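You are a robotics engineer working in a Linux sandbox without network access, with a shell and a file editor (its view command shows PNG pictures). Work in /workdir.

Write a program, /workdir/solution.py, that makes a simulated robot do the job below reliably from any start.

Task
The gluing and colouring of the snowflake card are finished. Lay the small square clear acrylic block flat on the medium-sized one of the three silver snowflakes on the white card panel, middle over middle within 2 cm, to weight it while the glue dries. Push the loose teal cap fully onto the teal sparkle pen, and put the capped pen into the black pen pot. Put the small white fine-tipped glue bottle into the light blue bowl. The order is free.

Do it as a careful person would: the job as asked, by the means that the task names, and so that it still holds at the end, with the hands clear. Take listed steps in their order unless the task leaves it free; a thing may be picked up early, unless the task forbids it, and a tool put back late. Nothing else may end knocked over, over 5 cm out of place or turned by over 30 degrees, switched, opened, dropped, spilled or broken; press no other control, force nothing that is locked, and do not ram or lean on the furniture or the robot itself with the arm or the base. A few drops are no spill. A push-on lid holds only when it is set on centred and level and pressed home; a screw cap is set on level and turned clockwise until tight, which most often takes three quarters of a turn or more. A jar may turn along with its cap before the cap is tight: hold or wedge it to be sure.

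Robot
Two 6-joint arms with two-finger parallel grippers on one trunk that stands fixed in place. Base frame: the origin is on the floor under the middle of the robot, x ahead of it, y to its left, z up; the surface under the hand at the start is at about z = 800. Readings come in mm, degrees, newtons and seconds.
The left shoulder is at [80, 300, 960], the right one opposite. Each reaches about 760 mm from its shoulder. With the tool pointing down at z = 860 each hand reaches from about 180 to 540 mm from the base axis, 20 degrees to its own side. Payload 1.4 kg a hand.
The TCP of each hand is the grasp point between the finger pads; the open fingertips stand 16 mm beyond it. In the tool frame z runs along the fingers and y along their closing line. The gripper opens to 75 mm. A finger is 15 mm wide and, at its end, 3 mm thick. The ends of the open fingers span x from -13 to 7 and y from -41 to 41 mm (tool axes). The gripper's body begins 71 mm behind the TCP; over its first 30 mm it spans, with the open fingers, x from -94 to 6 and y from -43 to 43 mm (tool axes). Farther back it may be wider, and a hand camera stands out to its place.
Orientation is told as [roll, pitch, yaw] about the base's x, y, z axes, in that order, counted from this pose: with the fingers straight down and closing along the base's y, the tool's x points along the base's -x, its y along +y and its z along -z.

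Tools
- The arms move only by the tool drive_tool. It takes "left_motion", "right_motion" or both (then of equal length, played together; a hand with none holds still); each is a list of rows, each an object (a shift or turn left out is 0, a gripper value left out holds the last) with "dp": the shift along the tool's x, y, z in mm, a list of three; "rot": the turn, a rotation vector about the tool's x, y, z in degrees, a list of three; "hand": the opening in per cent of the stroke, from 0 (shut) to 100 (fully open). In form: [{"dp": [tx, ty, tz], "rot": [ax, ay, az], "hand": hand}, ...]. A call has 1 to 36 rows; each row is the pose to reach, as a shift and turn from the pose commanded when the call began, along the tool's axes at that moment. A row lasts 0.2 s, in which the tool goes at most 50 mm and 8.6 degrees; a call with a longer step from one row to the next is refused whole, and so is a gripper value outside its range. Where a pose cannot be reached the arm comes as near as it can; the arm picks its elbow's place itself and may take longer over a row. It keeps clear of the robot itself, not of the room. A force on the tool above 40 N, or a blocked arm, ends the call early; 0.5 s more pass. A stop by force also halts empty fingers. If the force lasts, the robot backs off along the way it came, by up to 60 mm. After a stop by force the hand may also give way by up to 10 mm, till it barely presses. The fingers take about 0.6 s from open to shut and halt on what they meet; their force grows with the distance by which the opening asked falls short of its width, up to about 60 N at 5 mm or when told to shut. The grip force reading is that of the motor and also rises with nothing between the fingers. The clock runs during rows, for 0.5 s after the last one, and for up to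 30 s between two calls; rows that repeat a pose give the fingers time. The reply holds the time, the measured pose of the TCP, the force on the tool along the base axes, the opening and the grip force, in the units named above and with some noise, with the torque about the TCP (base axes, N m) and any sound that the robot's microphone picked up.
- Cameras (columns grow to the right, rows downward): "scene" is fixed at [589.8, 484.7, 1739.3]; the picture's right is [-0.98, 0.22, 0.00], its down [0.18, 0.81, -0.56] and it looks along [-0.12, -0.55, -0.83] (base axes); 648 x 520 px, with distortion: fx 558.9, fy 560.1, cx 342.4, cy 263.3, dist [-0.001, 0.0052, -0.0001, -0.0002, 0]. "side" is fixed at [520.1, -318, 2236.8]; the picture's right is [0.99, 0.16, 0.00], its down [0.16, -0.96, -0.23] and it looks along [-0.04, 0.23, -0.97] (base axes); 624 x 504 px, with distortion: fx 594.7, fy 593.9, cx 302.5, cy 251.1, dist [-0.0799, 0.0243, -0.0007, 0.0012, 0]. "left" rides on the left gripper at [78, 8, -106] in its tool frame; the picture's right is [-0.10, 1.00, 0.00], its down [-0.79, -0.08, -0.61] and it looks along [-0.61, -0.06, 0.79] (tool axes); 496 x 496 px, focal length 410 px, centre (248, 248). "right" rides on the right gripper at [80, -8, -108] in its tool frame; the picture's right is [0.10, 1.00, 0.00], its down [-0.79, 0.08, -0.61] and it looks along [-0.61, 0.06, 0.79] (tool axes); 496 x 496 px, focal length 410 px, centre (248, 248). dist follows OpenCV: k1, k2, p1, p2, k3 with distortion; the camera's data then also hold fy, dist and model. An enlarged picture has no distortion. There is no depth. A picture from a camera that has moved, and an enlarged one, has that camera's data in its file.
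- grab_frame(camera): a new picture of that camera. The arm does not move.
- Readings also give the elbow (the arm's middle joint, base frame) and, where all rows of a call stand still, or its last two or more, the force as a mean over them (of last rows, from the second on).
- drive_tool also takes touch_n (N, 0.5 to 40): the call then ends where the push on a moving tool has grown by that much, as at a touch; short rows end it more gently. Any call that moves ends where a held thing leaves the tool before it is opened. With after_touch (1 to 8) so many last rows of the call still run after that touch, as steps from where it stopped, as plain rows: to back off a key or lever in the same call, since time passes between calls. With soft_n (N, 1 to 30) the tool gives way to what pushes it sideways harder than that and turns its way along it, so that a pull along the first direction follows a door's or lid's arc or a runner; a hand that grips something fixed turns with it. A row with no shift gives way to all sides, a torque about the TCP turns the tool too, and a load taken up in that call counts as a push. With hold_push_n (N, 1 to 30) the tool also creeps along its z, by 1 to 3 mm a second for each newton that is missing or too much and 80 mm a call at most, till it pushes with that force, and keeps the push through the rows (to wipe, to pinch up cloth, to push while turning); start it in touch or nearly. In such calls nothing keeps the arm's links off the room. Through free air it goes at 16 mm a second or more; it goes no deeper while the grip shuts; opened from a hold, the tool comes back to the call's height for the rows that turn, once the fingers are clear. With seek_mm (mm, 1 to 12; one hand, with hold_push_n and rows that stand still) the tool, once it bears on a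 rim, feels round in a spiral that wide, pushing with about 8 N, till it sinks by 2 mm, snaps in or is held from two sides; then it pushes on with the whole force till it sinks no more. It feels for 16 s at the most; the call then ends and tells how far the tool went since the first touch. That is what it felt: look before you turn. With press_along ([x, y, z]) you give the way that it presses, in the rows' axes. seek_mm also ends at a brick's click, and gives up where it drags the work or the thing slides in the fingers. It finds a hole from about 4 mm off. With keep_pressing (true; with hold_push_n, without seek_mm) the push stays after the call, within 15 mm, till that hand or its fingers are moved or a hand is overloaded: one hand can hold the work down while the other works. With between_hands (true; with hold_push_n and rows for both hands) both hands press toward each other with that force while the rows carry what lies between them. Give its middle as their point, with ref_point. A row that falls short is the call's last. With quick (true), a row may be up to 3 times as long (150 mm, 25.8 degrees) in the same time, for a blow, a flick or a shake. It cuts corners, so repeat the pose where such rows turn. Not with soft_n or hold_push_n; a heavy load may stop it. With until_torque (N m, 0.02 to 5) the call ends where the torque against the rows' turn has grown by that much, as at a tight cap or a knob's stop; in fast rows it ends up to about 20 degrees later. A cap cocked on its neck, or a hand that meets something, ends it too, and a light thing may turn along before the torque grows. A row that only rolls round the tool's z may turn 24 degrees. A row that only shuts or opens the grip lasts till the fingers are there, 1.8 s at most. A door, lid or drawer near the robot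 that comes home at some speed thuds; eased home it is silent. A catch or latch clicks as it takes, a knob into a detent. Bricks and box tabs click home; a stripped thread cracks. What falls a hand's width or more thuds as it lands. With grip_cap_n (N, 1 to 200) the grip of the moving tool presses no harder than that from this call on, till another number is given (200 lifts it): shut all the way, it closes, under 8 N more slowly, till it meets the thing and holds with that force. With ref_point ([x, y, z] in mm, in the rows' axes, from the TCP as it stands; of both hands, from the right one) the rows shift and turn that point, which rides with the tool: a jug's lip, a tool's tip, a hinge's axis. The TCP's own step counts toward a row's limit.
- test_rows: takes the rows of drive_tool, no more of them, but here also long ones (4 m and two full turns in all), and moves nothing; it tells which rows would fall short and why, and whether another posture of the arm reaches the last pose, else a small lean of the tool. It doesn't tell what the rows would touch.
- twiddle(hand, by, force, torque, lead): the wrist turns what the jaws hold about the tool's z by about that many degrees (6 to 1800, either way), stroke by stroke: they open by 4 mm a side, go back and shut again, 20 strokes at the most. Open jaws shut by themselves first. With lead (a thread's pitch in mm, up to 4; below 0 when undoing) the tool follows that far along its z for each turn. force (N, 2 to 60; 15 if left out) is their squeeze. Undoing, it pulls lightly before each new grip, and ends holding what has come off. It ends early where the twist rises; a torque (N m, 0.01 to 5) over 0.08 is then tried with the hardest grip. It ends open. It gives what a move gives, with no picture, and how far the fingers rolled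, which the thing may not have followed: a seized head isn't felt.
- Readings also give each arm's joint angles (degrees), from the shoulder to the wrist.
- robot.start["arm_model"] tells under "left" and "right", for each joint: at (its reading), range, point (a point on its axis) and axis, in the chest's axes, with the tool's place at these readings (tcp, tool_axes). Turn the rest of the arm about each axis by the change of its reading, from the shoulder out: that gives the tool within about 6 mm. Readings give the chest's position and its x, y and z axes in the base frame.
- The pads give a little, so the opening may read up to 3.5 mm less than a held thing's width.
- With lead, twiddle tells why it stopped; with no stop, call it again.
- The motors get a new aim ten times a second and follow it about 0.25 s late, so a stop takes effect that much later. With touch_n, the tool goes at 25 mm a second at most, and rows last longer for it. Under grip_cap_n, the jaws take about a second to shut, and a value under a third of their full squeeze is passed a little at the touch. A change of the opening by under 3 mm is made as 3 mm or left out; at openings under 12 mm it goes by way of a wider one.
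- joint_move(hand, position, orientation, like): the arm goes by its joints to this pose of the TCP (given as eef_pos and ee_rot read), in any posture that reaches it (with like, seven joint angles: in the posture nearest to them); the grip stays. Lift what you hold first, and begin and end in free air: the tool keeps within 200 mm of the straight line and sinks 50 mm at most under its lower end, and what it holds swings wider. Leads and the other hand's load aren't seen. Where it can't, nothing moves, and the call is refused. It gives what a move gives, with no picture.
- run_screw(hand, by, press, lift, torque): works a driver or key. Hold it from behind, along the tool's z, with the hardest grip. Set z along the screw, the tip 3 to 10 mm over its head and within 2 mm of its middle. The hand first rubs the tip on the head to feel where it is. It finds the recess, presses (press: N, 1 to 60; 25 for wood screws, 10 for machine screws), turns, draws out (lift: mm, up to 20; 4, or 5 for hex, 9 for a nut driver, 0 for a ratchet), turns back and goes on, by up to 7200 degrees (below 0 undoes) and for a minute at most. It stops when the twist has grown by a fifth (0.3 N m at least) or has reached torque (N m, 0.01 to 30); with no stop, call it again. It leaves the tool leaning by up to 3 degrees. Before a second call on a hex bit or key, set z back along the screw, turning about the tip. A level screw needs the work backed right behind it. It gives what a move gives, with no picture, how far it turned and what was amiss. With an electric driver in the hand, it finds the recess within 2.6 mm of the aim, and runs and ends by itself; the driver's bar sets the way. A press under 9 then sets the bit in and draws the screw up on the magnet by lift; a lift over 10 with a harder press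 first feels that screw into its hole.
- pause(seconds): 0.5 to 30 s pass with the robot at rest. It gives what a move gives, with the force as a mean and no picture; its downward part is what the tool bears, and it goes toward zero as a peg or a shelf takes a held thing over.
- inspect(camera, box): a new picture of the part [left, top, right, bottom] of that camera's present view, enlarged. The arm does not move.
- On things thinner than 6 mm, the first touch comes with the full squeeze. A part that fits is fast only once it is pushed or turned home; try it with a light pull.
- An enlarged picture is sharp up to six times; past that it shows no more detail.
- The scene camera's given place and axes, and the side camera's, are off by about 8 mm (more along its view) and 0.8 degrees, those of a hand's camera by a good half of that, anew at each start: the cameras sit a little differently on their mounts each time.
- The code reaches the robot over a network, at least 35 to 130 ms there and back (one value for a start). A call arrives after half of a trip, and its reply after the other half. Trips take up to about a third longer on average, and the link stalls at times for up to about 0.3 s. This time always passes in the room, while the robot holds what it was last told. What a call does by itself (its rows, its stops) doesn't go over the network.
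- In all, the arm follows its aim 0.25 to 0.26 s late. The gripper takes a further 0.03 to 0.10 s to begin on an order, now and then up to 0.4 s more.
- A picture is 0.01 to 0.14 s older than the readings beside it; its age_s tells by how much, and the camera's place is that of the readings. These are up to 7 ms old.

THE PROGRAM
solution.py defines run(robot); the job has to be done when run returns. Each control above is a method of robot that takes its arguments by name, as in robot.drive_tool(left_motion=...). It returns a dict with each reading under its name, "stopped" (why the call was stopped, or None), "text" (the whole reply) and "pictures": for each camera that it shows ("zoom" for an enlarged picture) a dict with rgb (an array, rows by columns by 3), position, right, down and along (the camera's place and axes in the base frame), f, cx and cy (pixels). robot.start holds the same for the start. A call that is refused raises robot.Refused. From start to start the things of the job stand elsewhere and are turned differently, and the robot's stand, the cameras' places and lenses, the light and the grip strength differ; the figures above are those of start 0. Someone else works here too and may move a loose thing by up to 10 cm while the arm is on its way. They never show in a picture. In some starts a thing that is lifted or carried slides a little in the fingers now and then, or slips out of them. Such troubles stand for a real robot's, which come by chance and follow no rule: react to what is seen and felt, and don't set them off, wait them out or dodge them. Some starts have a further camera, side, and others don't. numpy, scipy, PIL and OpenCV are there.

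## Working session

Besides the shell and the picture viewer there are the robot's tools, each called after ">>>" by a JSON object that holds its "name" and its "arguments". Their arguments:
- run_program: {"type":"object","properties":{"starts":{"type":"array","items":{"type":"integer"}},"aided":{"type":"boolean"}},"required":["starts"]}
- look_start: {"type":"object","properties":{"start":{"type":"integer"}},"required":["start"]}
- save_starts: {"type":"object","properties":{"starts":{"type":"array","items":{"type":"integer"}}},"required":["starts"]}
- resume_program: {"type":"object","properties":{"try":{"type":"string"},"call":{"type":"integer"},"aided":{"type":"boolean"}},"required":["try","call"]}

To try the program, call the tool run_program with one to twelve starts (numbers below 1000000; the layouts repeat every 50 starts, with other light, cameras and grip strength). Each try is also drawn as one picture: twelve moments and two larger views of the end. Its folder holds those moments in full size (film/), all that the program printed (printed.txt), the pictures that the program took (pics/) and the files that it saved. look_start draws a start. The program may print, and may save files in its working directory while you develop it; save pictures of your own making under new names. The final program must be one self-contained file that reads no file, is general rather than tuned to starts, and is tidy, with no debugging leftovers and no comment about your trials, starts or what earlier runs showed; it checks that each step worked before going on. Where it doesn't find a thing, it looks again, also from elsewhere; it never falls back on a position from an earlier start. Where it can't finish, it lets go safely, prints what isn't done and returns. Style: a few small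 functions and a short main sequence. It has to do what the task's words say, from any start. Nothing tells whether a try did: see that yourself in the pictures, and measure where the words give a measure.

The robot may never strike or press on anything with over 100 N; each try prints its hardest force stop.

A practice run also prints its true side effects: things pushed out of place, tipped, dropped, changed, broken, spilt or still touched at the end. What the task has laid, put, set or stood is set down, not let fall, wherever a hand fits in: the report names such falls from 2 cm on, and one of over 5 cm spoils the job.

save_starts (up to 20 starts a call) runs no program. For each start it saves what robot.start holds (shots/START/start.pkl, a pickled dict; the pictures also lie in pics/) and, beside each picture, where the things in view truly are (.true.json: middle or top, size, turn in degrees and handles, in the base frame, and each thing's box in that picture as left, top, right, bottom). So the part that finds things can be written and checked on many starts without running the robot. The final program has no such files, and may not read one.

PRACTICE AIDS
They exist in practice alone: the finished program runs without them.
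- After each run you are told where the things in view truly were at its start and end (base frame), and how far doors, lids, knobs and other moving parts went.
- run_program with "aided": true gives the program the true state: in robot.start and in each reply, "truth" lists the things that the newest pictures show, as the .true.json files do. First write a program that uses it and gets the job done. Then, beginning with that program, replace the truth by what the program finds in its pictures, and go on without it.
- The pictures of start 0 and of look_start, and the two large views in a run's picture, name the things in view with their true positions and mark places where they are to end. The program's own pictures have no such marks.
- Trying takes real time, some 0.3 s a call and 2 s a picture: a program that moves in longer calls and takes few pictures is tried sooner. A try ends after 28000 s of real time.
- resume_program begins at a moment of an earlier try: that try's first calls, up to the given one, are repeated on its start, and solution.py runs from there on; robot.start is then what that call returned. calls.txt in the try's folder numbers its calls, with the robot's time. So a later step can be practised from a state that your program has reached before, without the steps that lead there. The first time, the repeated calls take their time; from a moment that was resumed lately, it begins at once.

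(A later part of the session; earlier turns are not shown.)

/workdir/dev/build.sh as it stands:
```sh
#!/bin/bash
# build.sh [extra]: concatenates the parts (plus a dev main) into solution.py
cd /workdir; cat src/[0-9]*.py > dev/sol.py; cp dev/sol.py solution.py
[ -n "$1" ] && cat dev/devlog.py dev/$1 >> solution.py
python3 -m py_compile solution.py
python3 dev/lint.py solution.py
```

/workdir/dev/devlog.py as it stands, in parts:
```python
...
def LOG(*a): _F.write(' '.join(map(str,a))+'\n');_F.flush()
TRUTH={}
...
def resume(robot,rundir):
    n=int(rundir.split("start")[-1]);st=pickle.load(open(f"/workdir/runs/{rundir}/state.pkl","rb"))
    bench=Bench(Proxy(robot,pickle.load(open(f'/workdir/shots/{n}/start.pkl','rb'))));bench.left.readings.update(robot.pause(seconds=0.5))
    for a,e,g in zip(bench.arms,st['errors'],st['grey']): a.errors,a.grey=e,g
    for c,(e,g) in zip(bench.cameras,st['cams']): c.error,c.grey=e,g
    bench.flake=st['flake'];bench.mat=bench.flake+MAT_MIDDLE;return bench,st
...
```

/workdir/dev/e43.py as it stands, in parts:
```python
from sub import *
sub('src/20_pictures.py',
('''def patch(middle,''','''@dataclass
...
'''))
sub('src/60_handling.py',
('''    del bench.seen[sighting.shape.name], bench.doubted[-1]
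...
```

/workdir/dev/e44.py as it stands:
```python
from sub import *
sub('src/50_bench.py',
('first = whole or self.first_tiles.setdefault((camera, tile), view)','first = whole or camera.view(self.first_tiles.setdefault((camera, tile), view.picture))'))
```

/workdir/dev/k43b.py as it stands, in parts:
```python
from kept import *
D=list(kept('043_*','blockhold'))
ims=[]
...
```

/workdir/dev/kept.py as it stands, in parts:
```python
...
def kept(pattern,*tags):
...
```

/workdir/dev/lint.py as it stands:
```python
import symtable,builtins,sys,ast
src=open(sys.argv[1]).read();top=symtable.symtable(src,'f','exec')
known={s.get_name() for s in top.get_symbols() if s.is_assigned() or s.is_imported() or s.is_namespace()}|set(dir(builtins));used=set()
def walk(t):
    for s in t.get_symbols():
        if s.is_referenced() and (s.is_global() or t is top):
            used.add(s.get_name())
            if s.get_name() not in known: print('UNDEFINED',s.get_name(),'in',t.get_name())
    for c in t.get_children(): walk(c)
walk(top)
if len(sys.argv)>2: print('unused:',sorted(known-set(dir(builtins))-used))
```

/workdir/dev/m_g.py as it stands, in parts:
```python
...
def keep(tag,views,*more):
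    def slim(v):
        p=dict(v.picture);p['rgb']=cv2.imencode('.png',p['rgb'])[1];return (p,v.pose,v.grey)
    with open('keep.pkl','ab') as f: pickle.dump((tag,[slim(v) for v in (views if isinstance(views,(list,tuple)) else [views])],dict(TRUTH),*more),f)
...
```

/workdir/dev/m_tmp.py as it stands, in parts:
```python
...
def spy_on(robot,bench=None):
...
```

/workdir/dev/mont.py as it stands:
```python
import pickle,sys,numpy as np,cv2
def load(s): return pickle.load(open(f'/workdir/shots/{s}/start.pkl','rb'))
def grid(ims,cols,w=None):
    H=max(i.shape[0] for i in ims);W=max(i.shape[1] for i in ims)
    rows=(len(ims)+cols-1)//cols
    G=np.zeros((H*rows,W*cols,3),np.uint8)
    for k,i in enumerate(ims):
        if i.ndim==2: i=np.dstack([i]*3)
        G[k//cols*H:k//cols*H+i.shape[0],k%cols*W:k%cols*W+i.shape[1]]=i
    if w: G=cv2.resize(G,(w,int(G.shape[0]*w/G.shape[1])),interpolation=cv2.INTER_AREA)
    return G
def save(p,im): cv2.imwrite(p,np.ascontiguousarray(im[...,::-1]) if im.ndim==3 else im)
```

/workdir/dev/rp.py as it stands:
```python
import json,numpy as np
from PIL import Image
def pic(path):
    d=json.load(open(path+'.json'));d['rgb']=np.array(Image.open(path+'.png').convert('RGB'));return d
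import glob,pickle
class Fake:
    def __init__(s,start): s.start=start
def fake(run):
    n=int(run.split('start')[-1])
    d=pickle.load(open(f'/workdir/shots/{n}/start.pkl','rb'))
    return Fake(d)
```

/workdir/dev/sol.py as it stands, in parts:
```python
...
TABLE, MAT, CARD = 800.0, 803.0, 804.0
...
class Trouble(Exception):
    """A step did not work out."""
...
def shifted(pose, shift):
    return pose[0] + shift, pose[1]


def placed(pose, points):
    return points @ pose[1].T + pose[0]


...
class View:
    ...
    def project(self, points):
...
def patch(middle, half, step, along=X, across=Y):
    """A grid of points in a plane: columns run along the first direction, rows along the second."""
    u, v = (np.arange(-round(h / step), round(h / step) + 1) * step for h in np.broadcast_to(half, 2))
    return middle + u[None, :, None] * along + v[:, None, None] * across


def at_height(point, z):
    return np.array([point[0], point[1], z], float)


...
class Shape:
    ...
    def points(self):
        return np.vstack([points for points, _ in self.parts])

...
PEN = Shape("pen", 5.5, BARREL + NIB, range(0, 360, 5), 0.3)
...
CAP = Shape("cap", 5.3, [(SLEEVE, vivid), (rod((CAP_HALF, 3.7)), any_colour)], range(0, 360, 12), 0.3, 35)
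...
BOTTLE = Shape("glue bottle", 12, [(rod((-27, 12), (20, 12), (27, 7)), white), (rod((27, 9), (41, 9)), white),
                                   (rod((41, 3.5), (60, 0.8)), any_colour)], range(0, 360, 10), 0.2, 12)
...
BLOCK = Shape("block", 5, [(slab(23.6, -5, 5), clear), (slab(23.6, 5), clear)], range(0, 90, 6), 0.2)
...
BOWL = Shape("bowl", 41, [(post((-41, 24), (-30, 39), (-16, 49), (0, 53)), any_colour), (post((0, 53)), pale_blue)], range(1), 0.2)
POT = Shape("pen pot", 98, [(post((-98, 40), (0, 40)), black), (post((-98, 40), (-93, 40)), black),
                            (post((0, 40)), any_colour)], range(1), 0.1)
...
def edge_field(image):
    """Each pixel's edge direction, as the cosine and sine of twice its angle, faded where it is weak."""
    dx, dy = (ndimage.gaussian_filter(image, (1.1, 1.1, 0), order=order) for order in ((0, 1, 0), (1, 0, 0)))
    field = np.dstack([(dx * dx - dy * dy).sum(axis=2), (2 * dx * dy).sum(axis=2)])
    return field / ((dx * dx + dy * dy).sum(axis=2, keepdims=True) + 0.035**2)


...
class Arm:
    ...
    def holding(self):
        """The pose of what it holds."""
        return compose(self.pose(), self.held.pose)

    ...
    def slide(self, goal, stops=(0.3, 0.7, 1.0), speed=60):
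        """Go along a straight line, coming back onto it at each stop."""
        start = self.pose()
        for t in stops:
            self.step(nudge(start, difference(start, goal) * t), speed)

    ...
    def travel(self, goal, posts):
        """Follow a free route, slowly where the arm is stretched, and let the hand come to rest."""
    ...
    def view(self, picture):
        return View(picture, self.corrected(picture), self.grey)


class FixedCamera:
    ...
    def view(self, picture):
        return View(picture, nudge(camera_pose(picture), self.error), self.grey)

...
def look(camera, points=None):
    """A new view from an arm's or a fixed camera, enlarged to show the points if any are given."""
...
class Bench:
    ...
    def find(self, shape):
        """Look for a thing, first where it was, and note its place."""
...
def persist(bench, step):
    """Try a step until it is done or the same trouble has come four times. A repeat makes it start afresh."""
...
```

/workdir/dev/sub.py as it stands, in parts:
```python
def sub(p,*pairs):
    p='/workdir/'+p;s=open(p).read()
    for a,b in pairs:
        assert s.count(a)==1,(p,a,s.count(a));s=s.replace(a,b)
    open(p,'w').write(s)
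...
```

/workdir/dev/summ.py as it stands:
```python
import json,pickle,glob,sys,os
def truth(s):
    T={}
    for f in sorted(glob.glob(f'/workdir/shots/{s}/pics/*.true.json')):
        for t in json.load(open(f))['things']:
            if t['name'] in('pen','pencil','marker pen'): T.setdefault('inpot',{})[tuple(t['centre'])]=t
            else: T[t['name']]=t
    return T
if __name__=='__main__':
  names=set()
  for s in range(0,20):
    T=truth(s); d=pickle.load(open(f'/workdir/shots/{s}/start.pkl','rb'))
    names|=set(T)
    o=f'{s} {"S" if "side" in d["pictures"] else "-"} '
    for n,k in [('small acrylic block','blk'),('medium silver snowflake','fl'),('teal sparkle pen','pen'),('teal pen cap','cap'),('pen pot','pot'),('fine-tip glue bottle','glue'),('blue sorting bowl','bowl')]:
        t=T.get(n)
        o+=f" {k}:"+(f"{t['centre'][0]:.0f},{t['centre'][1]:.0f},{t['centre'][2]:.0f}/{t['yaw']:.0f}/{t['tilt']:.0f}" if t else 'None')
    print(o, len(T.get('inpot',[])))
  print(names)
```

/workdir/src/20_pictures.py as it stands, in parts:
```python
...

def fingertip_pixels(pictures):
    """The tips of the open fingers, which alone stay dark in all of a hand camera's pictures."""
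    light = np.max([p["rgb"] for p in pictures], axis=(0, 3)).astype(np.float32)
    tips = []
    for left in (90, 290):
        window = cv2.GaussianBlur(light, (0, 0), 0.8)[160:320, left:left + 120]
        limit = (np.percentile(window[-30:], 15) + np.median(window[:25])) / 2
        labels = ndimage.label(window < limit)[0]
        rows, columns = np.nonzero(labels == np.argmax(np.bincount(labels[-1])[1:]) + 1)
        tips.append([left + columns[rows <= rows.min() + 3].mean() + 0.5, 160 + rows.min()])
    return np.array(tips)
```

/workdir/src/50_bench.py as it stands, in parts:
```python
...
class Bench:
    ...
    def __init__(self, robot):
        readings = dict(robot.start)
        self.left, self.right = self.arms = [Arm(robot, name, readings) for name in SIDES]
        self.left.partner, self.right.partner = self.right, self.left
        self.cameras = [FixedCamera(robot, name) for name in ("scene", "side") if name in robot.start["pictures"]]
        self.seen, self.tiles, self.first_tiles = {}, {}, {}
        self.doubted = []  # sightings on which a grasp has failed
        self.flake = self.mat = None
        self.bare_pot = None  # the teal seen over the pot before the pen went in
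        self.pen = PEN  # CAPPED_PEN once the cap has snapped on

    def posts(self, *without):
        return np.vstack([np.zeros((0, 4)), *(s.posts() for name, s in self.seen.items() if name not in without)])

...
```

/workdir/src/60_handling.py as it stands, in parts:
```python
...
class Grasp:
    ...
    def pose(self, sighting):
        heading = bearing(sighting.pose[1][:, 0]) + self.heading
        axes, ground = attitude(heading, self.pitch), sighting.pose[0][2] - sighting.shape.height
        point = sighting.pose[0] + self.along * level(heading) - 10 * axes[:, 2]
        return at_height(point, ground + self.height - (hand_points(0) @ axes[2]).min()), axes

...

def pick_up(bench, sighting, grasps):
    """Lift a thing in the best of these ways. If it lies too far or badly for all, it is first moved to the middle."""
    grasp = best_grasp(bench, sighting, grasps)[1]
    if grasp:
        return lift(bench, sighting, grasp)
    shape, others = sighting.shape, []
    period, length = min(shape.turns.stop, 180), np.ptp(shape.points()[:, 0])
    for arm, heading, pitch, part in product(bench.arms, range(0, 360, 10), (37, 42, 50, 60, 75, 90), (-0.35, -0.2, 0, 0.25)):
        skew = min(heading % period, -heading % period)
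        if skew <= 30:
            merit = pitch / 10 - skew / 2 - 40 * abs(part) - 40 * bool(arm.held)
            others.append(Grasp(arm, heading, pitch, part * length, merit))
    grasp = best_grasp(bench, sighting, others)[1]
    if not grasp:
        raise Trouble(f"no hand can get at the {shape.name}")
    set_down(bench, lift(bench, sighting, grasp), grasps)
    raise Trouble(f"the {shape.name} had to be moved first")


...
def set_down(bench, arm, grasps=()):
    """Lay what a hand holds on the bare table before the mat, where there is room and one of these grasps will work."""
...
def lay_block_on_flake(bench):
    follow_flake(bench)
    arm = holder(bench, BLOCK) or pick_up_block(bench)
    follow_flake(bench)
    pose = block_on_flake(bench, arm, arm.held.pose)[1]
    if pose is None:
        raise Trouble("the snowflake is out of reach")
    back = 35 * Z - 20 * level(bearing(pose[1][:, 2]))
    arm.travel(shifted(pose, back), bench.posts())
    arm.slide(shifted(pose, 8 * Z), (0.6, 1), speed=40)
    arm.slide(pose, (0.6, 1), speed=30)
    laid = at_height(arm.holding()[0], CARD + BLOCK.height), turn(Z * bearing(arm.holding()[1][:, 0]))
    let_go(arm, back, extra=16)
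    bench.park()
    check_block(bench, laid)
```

View /workdir/v/k43.png

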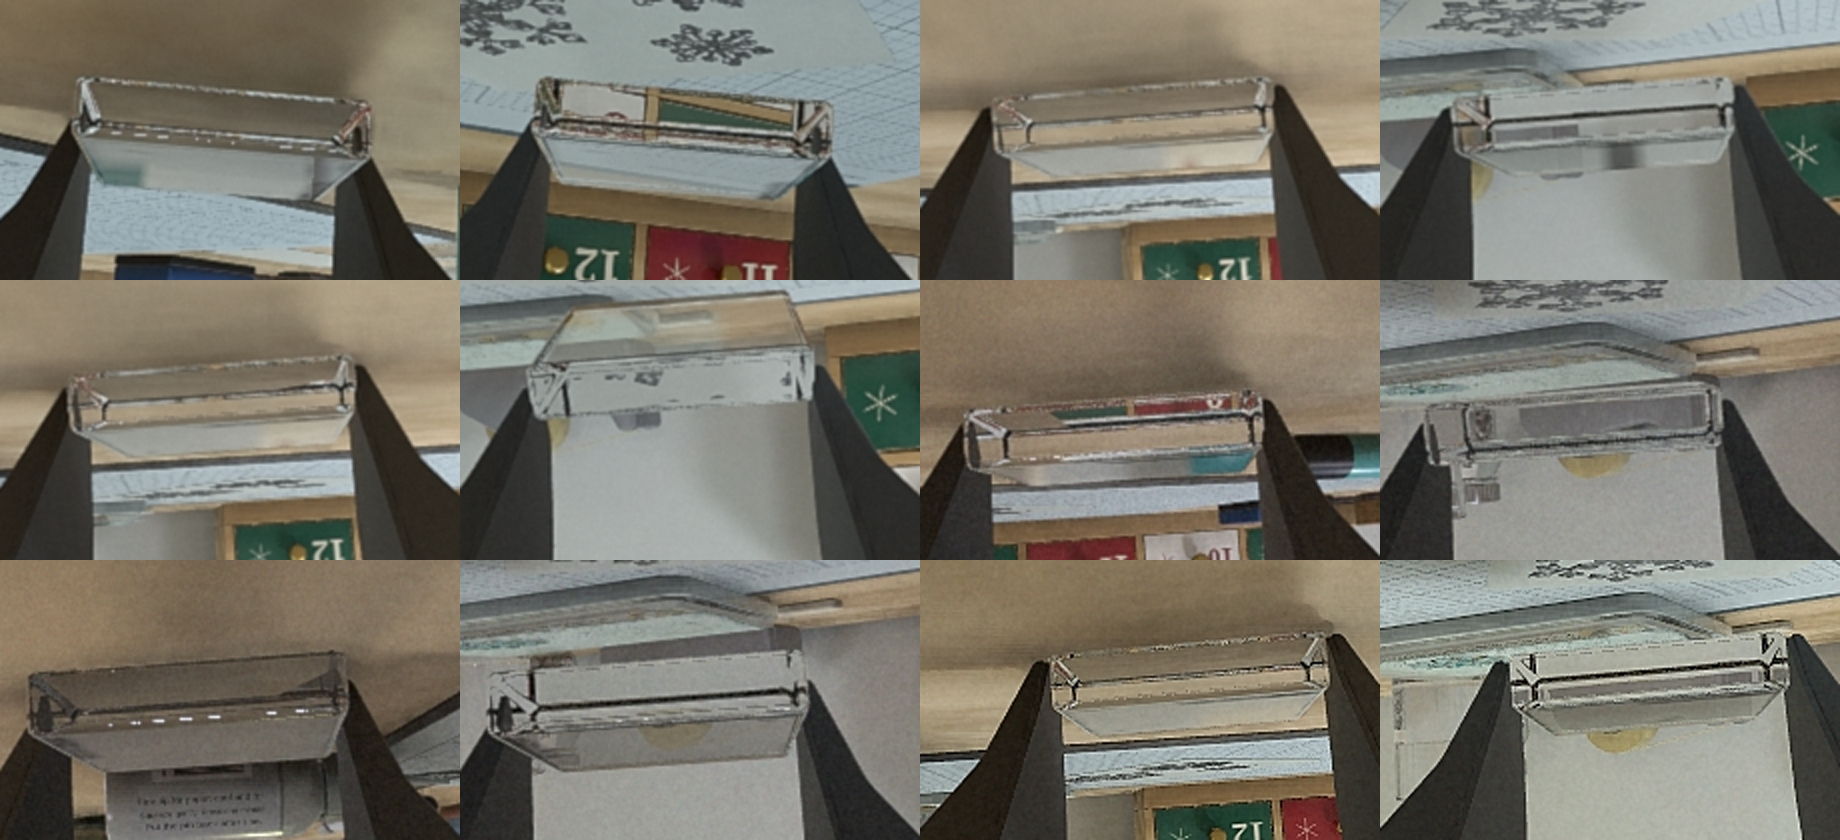

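```bash
cd /workdir/dev; cat > k43c.py <<'E'
from kept import *
D=list(kept('043_*','blockhold'))
def grey(v): return np.log(v.picture['rgb'].mean(2)+8.0).astype(np.float32)
def fine(v):
    g=grey(v);return np.clip(ndimage.gaussian_filter(g,0.8)-ndimage.gaussian_filter(g,3),-.15,.15)
def energy(v,s=1.5,k=0.05):
    g=grey(v);e=abs(g-ndimage.gaussian_filter(g,1.2));e=ndimage.gaussian_filter(e,s);return e/(e+k)
def energy2(v): return energy(v,1.0,0.03)
def energy3(v): return energy(v,2.0,0.1)
def field(v): return edge_field(np.log(v.picture['rgb']+8.0).astype(np.float32))
def fieldg(v): return edge_field(grey(v)[...,None]*1.0)
def grad(v):
    e=ndimage.gaussian_gradient_magnitude(grey(v),1.0);return e/(e+0.03)
F=[fine,energy,energy2,energy3,field,fieldg,grad]
def cmp(now,was,H,f,tool,grow):
    px=now.project(placed(H,BLOCK.points()*[1,1,1]))
    lo,hi=px.min(0).astype(int).clip(8,488),px.max(0).astype(int).clip(8,488)
    lo[1]-=grow;hi[1]+=grow
    A,B=f(now),f(was)
    r=cv2.matchTemplate(A[lo[1]-3:hi[1]+3,lo[0]-3:hi[0]+3],B[lo[1]:hi[1],lo[0]:hi[0]],cv2.TM_CCOEFF_NORMED)
    return r.max()
print([f.__name__ for f in F])
for i,(run,tag,(now,was),T,H,tool,held) in enumerate(D):
    print(i,run[4:],' '.join(f'{cmp(now,was,H,f,tool,0):5.2f}' for f in F),'|',' '.join(f'{cmp(now,was,H,f,tool,12):5.2f}' for f in F))
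print('swung picture against other grips')
for j in (7,8,9,10,12,13):
    print(j,' '.join(f'{cmp(D[11][2][0],D[j][2][1],D[11][4],f,0,0):5.2f}' for f in F),'|',' '.join(f'{cmp(D[11][2][0],D[j][2][1],D[11][4],f,0,12):5.2f}' for f in F))
E
timeout 300 python3 k43c.py
```

```text
['fine', 'energy', 'energy2', 'energy3', 'field', 'fieldg', 'grad']
0 start14  0.19  0.64  0.63  0.64  0.44  0.43  0.54 |  0.15  0.62  0.61  0.63  0.43  0.42  0.55
1 start14  0.33  0.62  0.60  0.63  0.42  0.41  0.44 |  0.27  0.52  0.51  0.53  0.37  0.36  0.40
2 start14  0.22  0.66  0.63  0.64  0.43  0.40  0.49 |  0.17  0.56  0.52  0.57  0.39  0.35  0.43
3 start14  0.29  0.72  0.69  0.71  0.47  0.43  0.53 |  0.28  0.66  0.62  0.68  0.44  0.40  0.51
4 start14  0.35  0.77  0.75  0.77  0.47  0.45  0.61 |  0.26  0.66  0.61  0.69  0.42  0.40  0.54
5 start14  0.32  0.68  0.67  0.69  0.43  0.42  0.53 |  0.24  0.68  0.65  0.68  0.39  0.39  0.55
6 start14  0.45  0.80  0.75  0.82  0.48  0.47  0.57 |  0.35  0.75  0.70  0.77  0.49  0.46  0.56
7 start3  0.33  0.66  0.66  0.63  0.38  0.40  0.49 |  0.28  0.45  0.44  0.45  0.33  0.35  0.38
8 start3  0.44  0.69  0.69  0.67  0.44  0.46  0.49 |  0.35  0.34  0.34  0.34  0.34  0.35  0.27
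9 start3  0.63  0.70  0.65  0.76  0.47  0.51  0.50 |  0.49  0.35  0.31  0.44  0.34  0.38  0.28
10 start3  0.37  0.62  0.63  0.60  0.39  0.40  0.44 |  0.29  0.30  0.32  0.29  0.29  0.30  0.26
11 start3  0.17  0.22  0.20  0.26  0.17  0.17  0.26 |  0.16  0.06  0.03  0.10  0.12  0.13  0.05
12 start3  0.49  0.67  0.66  0.67  0.42  0.43  0.54 |  0.39  0.34  0.33  0.35  0.30  0.31  0.30
13 start3  0.44  0.69  0.70  0.66  0.39  0.39  0.48 |  0.35  0.37  0.38  0.36  0.30  0.30  0.29
14 start33  0.27  0.60  0.59  0.61  0.32  0.32  0.42 |  0.25  0.37  0.36  0.41  0.25  0.26  0.29
15 start33  0.20  0.01  0.04 -0.02  0.12  0.09 -0.00 |  0.18  0.02  0.03  0.03  0.09  0.06  0.03
16 start33  0.35  0.45  0.46  0.46  0.32  0.33  0.32 |  0.29  0.15  0.16  0.17  0.23  0.24  0.13
17 start33  0.63  0.60  0.57  0.67  0.43  0.48  0.44 |  0.51  0.31  0.27  0.40  0.31  0.35  0.24
18 start33  0.35  0.43  0.43  0.46  0.36  0.37  0.31 |  0.28  0.18  0.18  0.22  0.25  0.25  0.16
19 start33  0.23  0.70  0.68  0.68  0.38  0.41  0.52 |  0.22  0.53  0.49  0.56  0.30  0.34  0.35
20 start33  0.37  0.47  0.44  0.52  0.33  0.34  0.29 |  0.28  0.27  0.25  0.32  0.23  0.24  0.20
21 start50  0.67  0.74  0.71  0.80  0.56  0.61  0.66 |  0.56  0.45  0.43  0.51  0.42  0.47  0.44
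22 start50  0.36  0.68  0.66  0.70  0.37  0.38  0.49 |  0.31  0.26  0.26  0.29  0.28  0.28  0.25
23 start50  0.38  0.60  0.56  0.66  0.40  0.44  0.49 |  0.32  0.24  0.22  0.30  0.30  0.32  0.28
24 start50  0.28  0.61  0.58  0.64  0.36  0.38  0.42 |  0.23  0.21  0.21  0.24  0.27  0.27  0.20
25 start50  0.31  0.67  0.63  0.70  0.36  0.39  0.47 |  0.25  0.28  0.26  0.31  0.26  0.27  0.25
26 start50  0.25  0.56  0.54  0.57  0.33  0.35  0.38 |  0.23  0.27  0.25  0.30  0.26  0.28  0.25
27 start50  0.31  0.66  0.62  0.70  0.36  0.39  0.47 |  0.26  0.25  0.23  0.30  0.27  0.28  0.25
swung picture against other grips
7  0.16  0.20  0.18  0.25  0.14  0.15  0.13 |  0.17  0.12  0.08  0.18  0.13  0.14  0.09
8  0.23  0.22  0.19  0.27  0.19  0.19  0.25 |  0.20  0.04  0.01  0.09  0.13  0.13  0.06
9  0.22  0.08  0.07  0.12  0.18  0.18  0.17 |  0.20 -0.01 -0.05  0.05  0.12  0.12  0.03
10  0.24  0.19  0.17  0.24  0.19  0.19  0.24 |  0.21  0.04  0.01  0.09  0.13  0.12  0.05
12  0.17  0.26  0.23  0.29  0.17  0.18  0.28 |  0.16  0.06  0.03  0.11  0.12  0.13  0.08
13  0.12  0.27  0.25  0.31  0.20  0.21  0.23 |  0.13  0.09  0.07  0.13  0.15  0.16  0.09
```

```bash
cd /workdir/dev; cat sub.py; python3 - <<'E'
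from sub import sub
sub('src/20_pictures.py',('''def fingertip_pixels(pictures):''','''def detail(view):
    """How much fine detail lies at each pixel. The edges of a clear thing have it before any background."""
    light = np.log(view.picture["rgb"].mean(axis=2) + 8).astype(np.float32)
    fine = ndimage.gaussian_filter(abs(light - ndimage.gaussian_filter(light, 1.2)), 1.5)
    return fine / (fine + 0.05)


def fingertip_pixels(pictures):'''))
sub('src/60_handling.py',('''def pick_up(bench, sighting, grasps):''','''def has_slid(arm):
    """Whether the hand's camera shows what it holds otherwise than when it was gripped."""
    now = look(arm)
    pixels = now.project(placed(arm.holding(), arm.held.shape.points())).astype(int).clip(3, 492)
    (left, top), (right, bottom) = pixels.min(axis=0), pixels.max(axis=0)
    window = detail(now)[top - 3:bottom + 3, left - 3:right + 3]
    then = detail(arm.as_gripped)[top:bottom, left:right]
    return cv2.matchTemplate(window, then, cv2.TM_CCOEFF_NORMED).max() < 0.33


def pick_up(bench, sighting, grasps):'''),
('''    arm.travel(shifted(pose, back), bench.posts())
    arm.slide(shifted(pose, 8 * Z)''','''    arm.travel(shifted(pose, back), bench.posts())
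    if bench.regrips < 2 and has_slid(arm):
        bench.regrips += 1
        set_down(bench, arm)
        raise Trouble("the block had slid in the fingers")
    arm.slide(shifted(pose, 8 * Z)'''))
sub('src/50_bench.py',('''        self.flake = self.mat = None
''','''        self.regrips = 0  # how often the block was laid down to be taken anew
        self.flake = self.mat = None
'''))
E
cat >> m_g.py <<'E'
_hs=has_slid
def has_slid(arm):
    r=_hs(arm);now=LAST[-1];pixels = now.project(placed(arm.holding(), arm.held.shape.points())).astype(int).clip(3, 492)
    (left, top), (right, bottom) = pixels.min(axis=0), pixels.max(axis=0)
    sc=cv2.matchTemplate(detail(now)[top - 3:bottom + 3, left - 3:right + 3], detail(arm.as_gripped)[top:bottom, left:right], cv2.TM_CCOEFF_NORMED).max()
    b=TRUTH.get('small acrylic block');keep('blockhold',[now,arm.as_gripped],arm.holding(),arm.pose(),arm.held.pose)
    LOG('CHECK slid',r,round(float(sc),2),b and (arm.pose()[1].T@(np.array(b['centre'])-arm.holding()[0]),b['tilt']));return r
E
cd ..; ls runs | tail -12; grep -n "" runs/042_start50/calls.txt | sed -n '300,322p' | cut -c1-150; tail -30 runs/042_start50/log.txt | cut -c1-200
```

```text
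def sub(p,*pairs):
    p='/workdir/'+p;s=open(p).read()
    for a,b in pairs:
        assert s.count(a)==1,(p,a,s.count(a));s=s.replace(a,b)
    open(p,'w').write(s)
def between(p,a,b,new):
    p='/workdir/'+p;s=open(p).read();i=s.index(a);j=s.index(b,i+1) if b else len(s);open(p,'w').write(s[:i]+new+s[j:])
039_start53
039_start54
039_start55
041_start50
042_start23
042_start32
042_start34
042_start50
043_start14
043_start3
043_start33
043_start50
300:300 407.3 s drive_tool
301:301 408.3 s drive_tool
302:302 409.1 s drive_tool
303:303 410.8 s drive_tool
304:304 411.8 s drive_tool
305:305 413.2 s drive_tool
306:306 413.2 s grab_frame
307:307 413.3 s inspect
308:308 413.4 s inspect
309:309 417.2 s drive_tool
310:310 418.8 s pause
311:311 419.8 s drive_tool
312:312 420.5 s drive_tool
313:313 426.4 s drive_tool
314:314 427.2 s drive_tool
315:315 427.3 s inspect
316:316 427.4 s inspect
317:317 427.6 s inspect
318:318 427.7 s inspect
319:319 427.8 s inspect
320:320 427.9 s inspect
321:321 428.1 s inspect
322:322 428.2 s inspect
712s inspect scene block@[375.6 368.6 805. ]/-1:0.20 -> block@[376.1 366.5 805. ]/-2:0.24 cpu0.2
712s inspect scene block@[ 751.6 -436.3  805. ]/6:0.18 ->  cpu0.1
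712s best_grasp block@[ 640.1 -206.9  809. ]/0:0.22 -> right h0 p42 a-20 cpu0.3
  confirm block 0.25 [-8.5  5.   0. ]
  grip right 0.0 11.6 [ 603.  -203.   818.6] [-1.4, -0.3, 0.7]
735s PRINT Setback: the right hand misses the block.
751s inspect scene block@[ 640.1 -206.9  809. ]/1:0.22 -> block@[ 640.1 -206.4  809. ]/1:0.22 cpu0.2
751s inspect scene block@[375.6 364.6 805. ]/-1:0.20 -> block@[375.7 370.1 805. ]/-1:0.23 cpu0.2
751s inspect scene block@[ 751.6 -436.3  805. ]/6:0.18 ->  cpu0.2
751s best_grasp block@[375.7 370.1 805. ]/-1:0.23 -> left h0 p46 a-20 cpu0.3
762s PRINT Setback: the block is no longer where it was seen.
773s inspect scene block@[ 640.1 -206.9  809. ]/1:0.23 -> block@[ 640.1 -206.9  809. ]/0:0.22 cpu0.2
773s inspect scene block@[375.6 369.1 805. ]/-1:0.21 -> block@[375.6 366.6 805. ]/-1:0.23 cpu0.2
773s inspect scene block@[ 751.6 -436.3  805. ]/6:0.19 ->  cpu0.1
773s best_grasp block@[ 640.1 -206.9  809. ]/0:0.22 -> right h0 p42 a-20 cpu0.3
  confirm block 0.24 [-9.   4.5  0. ]
  grip right 0.0 11.4 [ 603.7 -204.6  819.7] [0.4, -0.7, 1.1]
796s PRINT Setback: the right hand misses the block.
808s inspect scene block@[ 640.1 -206.9  809. ]/1:0.23 -> block@[ 640.1 -206.9  809. ]/0:0.22 cpu0.1
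808s inspect scene block@[375.6 368.1 805. ]/-1:0.21 -> block@[376.1 367.  805. ]/-2:0.24 cpu0.2
808s inspect scene block@[ 751.6 -436.3  805. ]/6:0.20 ->  cpu0.1
808s best_grasp block@[376.1 367.  805. ]/-2:0.24 -> left h0 p46 a-20 cpu0.3
818s PRINT Setback: the block is no longer where it was seen.
826s inspect scene block@[ 640.1 -206.9  809. ]/1:0.23 -> block@[ 640.1 -206.9  809. ]/0:0.22 cpu0.2
826s inspect scene block@[375.6 367.1 805. ]/-1:0.20 -> block@[375.6 367.6 805. ]/-1:0.24 cpu0.2
826s inspect scene block@[ 751.6 -436.3  805. ]/6:0.18 ->  cpu0.1
826s best_grasp block@[ 640.1 -206.9  809. ]/0:0.22 -> right h0 p42 a-20 cpu0.3
  confirm block 0.23 [-6.5  4.5  0. ]
  grip right 0.0 12.3 [ 605.4 -203.5  819.6] [-2.3, -0.6, 0.5]
849s PRINT Setback: the right hand misses the block.
```

```bash
cd /workdir/dev; cat rp.py | head -30; (cat m_g.py; cat <<'E'
def run(robot):
    import glob,json
    from PIL import Image
    try:
        bench,st=resume(robot,'042_start50');bench=spy_on(bench.left.robot,bench)
        olds=sorted(glob.glob('/workdir/runs/042_start50/pics/*zoom.json'),key=lambda f:int(f.split('/')[-1].split('_')[0]))
        for camera in bench.cameras:
            for tile in product(bench.mat[0] + [-305, -85], bench.mat[1] + [-390, -130, 130, 390]):
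                p=dict(look(camera, patch(at_height(tile, TABLE), 190, 190)).picture)
                for f in olds:
                    j=json.load(open(f))
                    if abs(j['f']-p['f'])<1 and abs(j['cx']-p['cx'])<1 and abs(j['cy']-p['cy'])<1:
                        p['rgb']=np.array(Image.open(f[:-4]+'png').convert('RGB'));bench.first_tiles[camera,tile]=p;LOG('preloaded',camera.name,tile,f[-14:]);break
        for s in (POT,BOWL,PEN,BOTTLE,CAP): bench.find(s)
        persist(bench,lay_block_on_flake)
    except Exception: LOG('CRASH',traceback.format_exc()[-900:])
E
) > m_tmp.py; ./build.sh m_tmp.py; cat ../runs/042_start50/pics/$(ls ../runs/042_start50/pics | grep zoom.json | head -1)
```

```text
import json,numpy as np
from PIL import Image
def pic(path):
    d=json.load(open(path+'.json'));d['rgb']=np.array(Image.open(path+'.png').convert('RGB'));return d
import glob,pickle
class Fake:
    def __init__(s,start): s.start=start
def fake(run):
    n=int(run.split('start')[-1])
    d=pickle.load(open(f'/workdir/shots/{n}/start.pkl','rb'))
    return Fake(d)
UNDEFINED tweak in run
{"position": [458.1, -597.3, 1727.2], "right": [0.9998, 0.021, 0.0], "down": [0.017, -0.807, -0.5904], "along": [-0.0124, 0.5902, -0.8071], "f": 1531.4, "cx": -107.8, "cy": 131.1, "age_s": 0.108}
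```

>>> {"name": "resume_program", "arguments": {"try": "042_start50", "call": 314, "aided": true}}

```text
start 50: the program ran to its end; ended at 545 s after 117 calls; force stops 0; side effects: none; picture: runs/044_start50/film.png
truly, at the start (base frame, mm): small acrylic block middle [452.0, -39.0, 805.0], turned -28.0 degrees; medium silver snowflake middle [727.0, 3.0, 804.0], turned -88.0 degrees; teal sparkle pen middle [495.0, 99.0, 806.0], turned -90.0 degrees; pen pot middle [446.0, 280.0, 849.0], turned 5.0 degrees; fine-tip glue bottle middle [575.0, -120.0, 812.0], turned -90.0 degrees; blue sorting bowl middle [487.0, -332.0, 821.0], turned 37.0 degrees; pen middle [430.0, 304.0, 875.0], turned -59.0 degrees; marker pen middle [429.0, 281.0, 871.0], turned 112.0 degrees; pencil middle [433.0, 251.0, 889.0], turned 67.0 degrees; pencil middle [459.0, 309.0, 889.0], turned -114.0 degrees; pen middle [463.0, 257.0, 875.0], turned 125.0 degrees; pen middle [474.0, 282.0, 875.0], turned -173.0 degrees; silver sparkle pen middle [664.0, -368.0, 806.0], turned 95.0 degrees; glue nozzle middle [615.0, -120.0, 812.0], turned -90.0 degrees; silver pen cap middle [669.0, -424.0, 806.0], turned 95.0 degrees; teal pen cap middle [560.0, 130.0, 820.0], turned -90.0 degrees
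truly, at the end (base frame, mm): small acrylic block middle [723.0, 4.0, 809.0], turned 156.0 degrees; medium silver snowflake middle [726.0, 2.0, 804.0], turned -88.0 degrees; teal sparkle pen middle [495.0, 99.0, 806.0], turned -90.0 degrees; pen pot middle [446.0, 280.0, 849.0], turned 5.0 degrees; fine-tip glue bottle middle [575.0, -120.0, 812.0], turned -90.0 degrees; blue sorting bowl middle [487.0, -332.0, 821.0], turned 37.0 degrees; pen middle [430.0, 304.0, 875.0], turned -59.0 degrees; pencil middle [433.0, 251.0, 889.0], turned 67.0 degrees; pencil middle [459.0, 309.0, 889.0], turned -114.0 degrees; marker pen middle [429.0, 281.0, 871.0], turned 112.0 degrees; pen middle [463.0, 257.0, 875.0], turned 125.0 degrees; pen middle [474.0, 282.0, 875.0], turned -173.0 degrees; teal pen cap middle [560.0, 130.0, 820.0], turned -90.0 degrees
```

```bash
cd /workdir; grep -v "joint 4 at its end" runs/044_start50/log.txt | cut -c1-220 | tail -60
```

```text
preloaded scene (np.float64(470.61238925249825), np.float64(-400.44432599102385)) /082_zoom.json
preloaded scene (np.float64(470.61238925249825), np.float64(-140.44432599102382)) /083_zoom.json
preloaded scene (np.float64(470.61238925249825), np.float64(119.55567400897618)) /012_zoom.json
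preloaded scene (np.float64(470.61238925249825), np.float64(379.55567400897615)) /013_zoom.json
preloaded scene (np.float64(690.6123892524982), np.float64(-400.44432599102385)) /086_zoom.json
preloaded scene (np.float64(690.6123892524982), np.float64(-140.44432599102382)) /087_zoom.json
preloaded scene (np.float64(690.6123892524982), np.float64(119.55567400897618)) /088_zoom.json
preloaded scene (np.float64(690.6123892524982), np.float64(379.55567400897615)) /017_zoom.json
preloaded side (np.float64(470.61238925249825), np.float64(-400.44432599102385)) /095_zoom.json
preloaded side (np.float64(470.61238925249825), np.float64(-140.44432599102382)) /096_zoom.json
preloaded side (np.float64(470.61238925249825), np.float64(119.55567400897618)) /097_zoom.json
preloaded side (np.float64(470.61238925249825), np.float64(379.55567400897615)) /098_zoom.json
preloaded side (np.float64(690.6123892524982), np.float64(-400.44432599102385)) /099_zoom.json
preloaded side (np.float64(690.6123892524982), np.float64(-140.44432599102382)) /100_zoom.json
preloaded side (np.float64(690.6123892524982), np.float64(119.55567400897618)) /101_zoom.json
preloaded side (np.float64(690.6123892524982), np.float64(379.55567400897615)) /102_zoom.json
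428s inspect scene pen pot@[446.6 278.6 898. ]/0:0.63 -> pen pot@[446.6 278.6 898. ]/0:0.63 cpu0.1
428s inspect scene bowl@[ 490.6 -331.9  841. ]/0:0.79 -> bowl@[ 490.6 -331.9  841. ]/0:0.77 cpu0.1
428s inspect scene pen@[496.6  99.1 805.5]/90:0.51 -> pen@[496.6  99.6 805.5]/90:0.57 cpu0.6
428s inspect scene glue bottle@[ 667.1 -358.4  812. ]/94:0.20 ->  cpu0.3
428s inspect scene glue bottle@[ 627.6 -200.4  816. ]/93:0.13 ->  cpu0.3
428s inspect side glue bottle@[ 573.6 -119.4  812. ]/-0:0.50 -> glue bottle@[ 573.6 -119.9  812. ]/-0:0.51 cpu0.3
428s inspect side glue bottle@[ 573.6 -119.4  812. ]/-0:0.48 -> glue bottle@[ 573.6 -119.9  812. ]/-0:0.51 cpu0.3
428s inspect scene cap@[562.6 139.6 805.3]/82:0.43 -> cap@[562.6 139.6 805.3]/83:0.44 cpu0.1
  flake [-1. -1.  0.] 0.146
428s inspect scene block@[512.1 -68.  823.6]/5:0.46 -> block@[512.1 -68.  823.6]/5:0.47 cpu0.1
428s inspect scene block@[514.2 -89.5 823.6]/4:0.40 -> block@[512.4 -68.  823.6]/5:0.44 cpu0.1
428s best_grasp block@[512.1 -68.  823.6]/5:0.47 -> left h0 p37 a0 cpu0.0
  confirm block 0.27 [ 7.1 -0.8  0. ]
  grip left 47.4 28.9 [511.4 -69.9 839.9] [-0.9, 1.7, -0.7]
   ~held small acrylic block left off in tool by [ 5.3  0.  -7.6] left 464.6
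467s lift block@[512.1 -68.  823.6]/5:0.47 left h0 p37 a0 -> left cpu0.5
492s inspect scene block@[441.9 -93.  823.6]/0:1.00 ->  cpu0.1
492s inspect scene block@[443.3 -91.5 805. ]/70:0.31 -> block@[443.7 -90.5 805. ]/70:0.34 cpu0.2
492s inspect scene block@[ 640.1 -206.9  809. ]/1:0.22 -> block@[ 640.1 -206.9  809. ]/0:0.21 cpu0.1
492s inspect scene block@[ 751.6 -436.3  805. ]/6:0.19 ->  cpu0.1
== set_down 492s [-19. -33. 109.  61.  75. -12.] [-16. -32. 109.  62.  79. -12.]
492s PRINT Setback: the block had to be laid flat first.
  flake [-1. -1.  0.] 0.146
498s inspect scene block@[443.7 -90.5 805. ]/70:0.34 -> block@[443.5 -91.  805. ]/70:0.33 cpu0.1
498s best_grasp block@[443.5 -91.  805. ]/70:0.33 -> left h270 p42 a-20 cpu0.3
  confirm block 0.49 [ 1.7 -1.2  0. ]
  grip left 47.0 28.4 [418.8 -83.7 816.6] [-1.0, 1.8, 0.5]
520s lift block@[443.5 -91.  805. ]/70:0.33 left h270 p42 a-20 -> left cpu0.5
  flake [-1. -1.  0.] 0.144
   ~held small acrylic block left off in tool by [-0.1 -3.8 -3. ] left 528.0
CHECK slid False 0.68 (array([-0.1, -3.8, -3. ]), 174)
  flake [ 51. -46.   0.] 0.048
CHECK block 0.44 seen [-3.2  1.7  5. ] true [-3.  2.  5.]
== lay_block_on_flake 545s [-18. -34. 108.  60.  77. -12.] [-16. -32. 109.  62.  79. -12.]
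```

```bash
cd /workdir/dev; ./build.sh m_g.py
```

```text
UNDEFINED tweak in run
```

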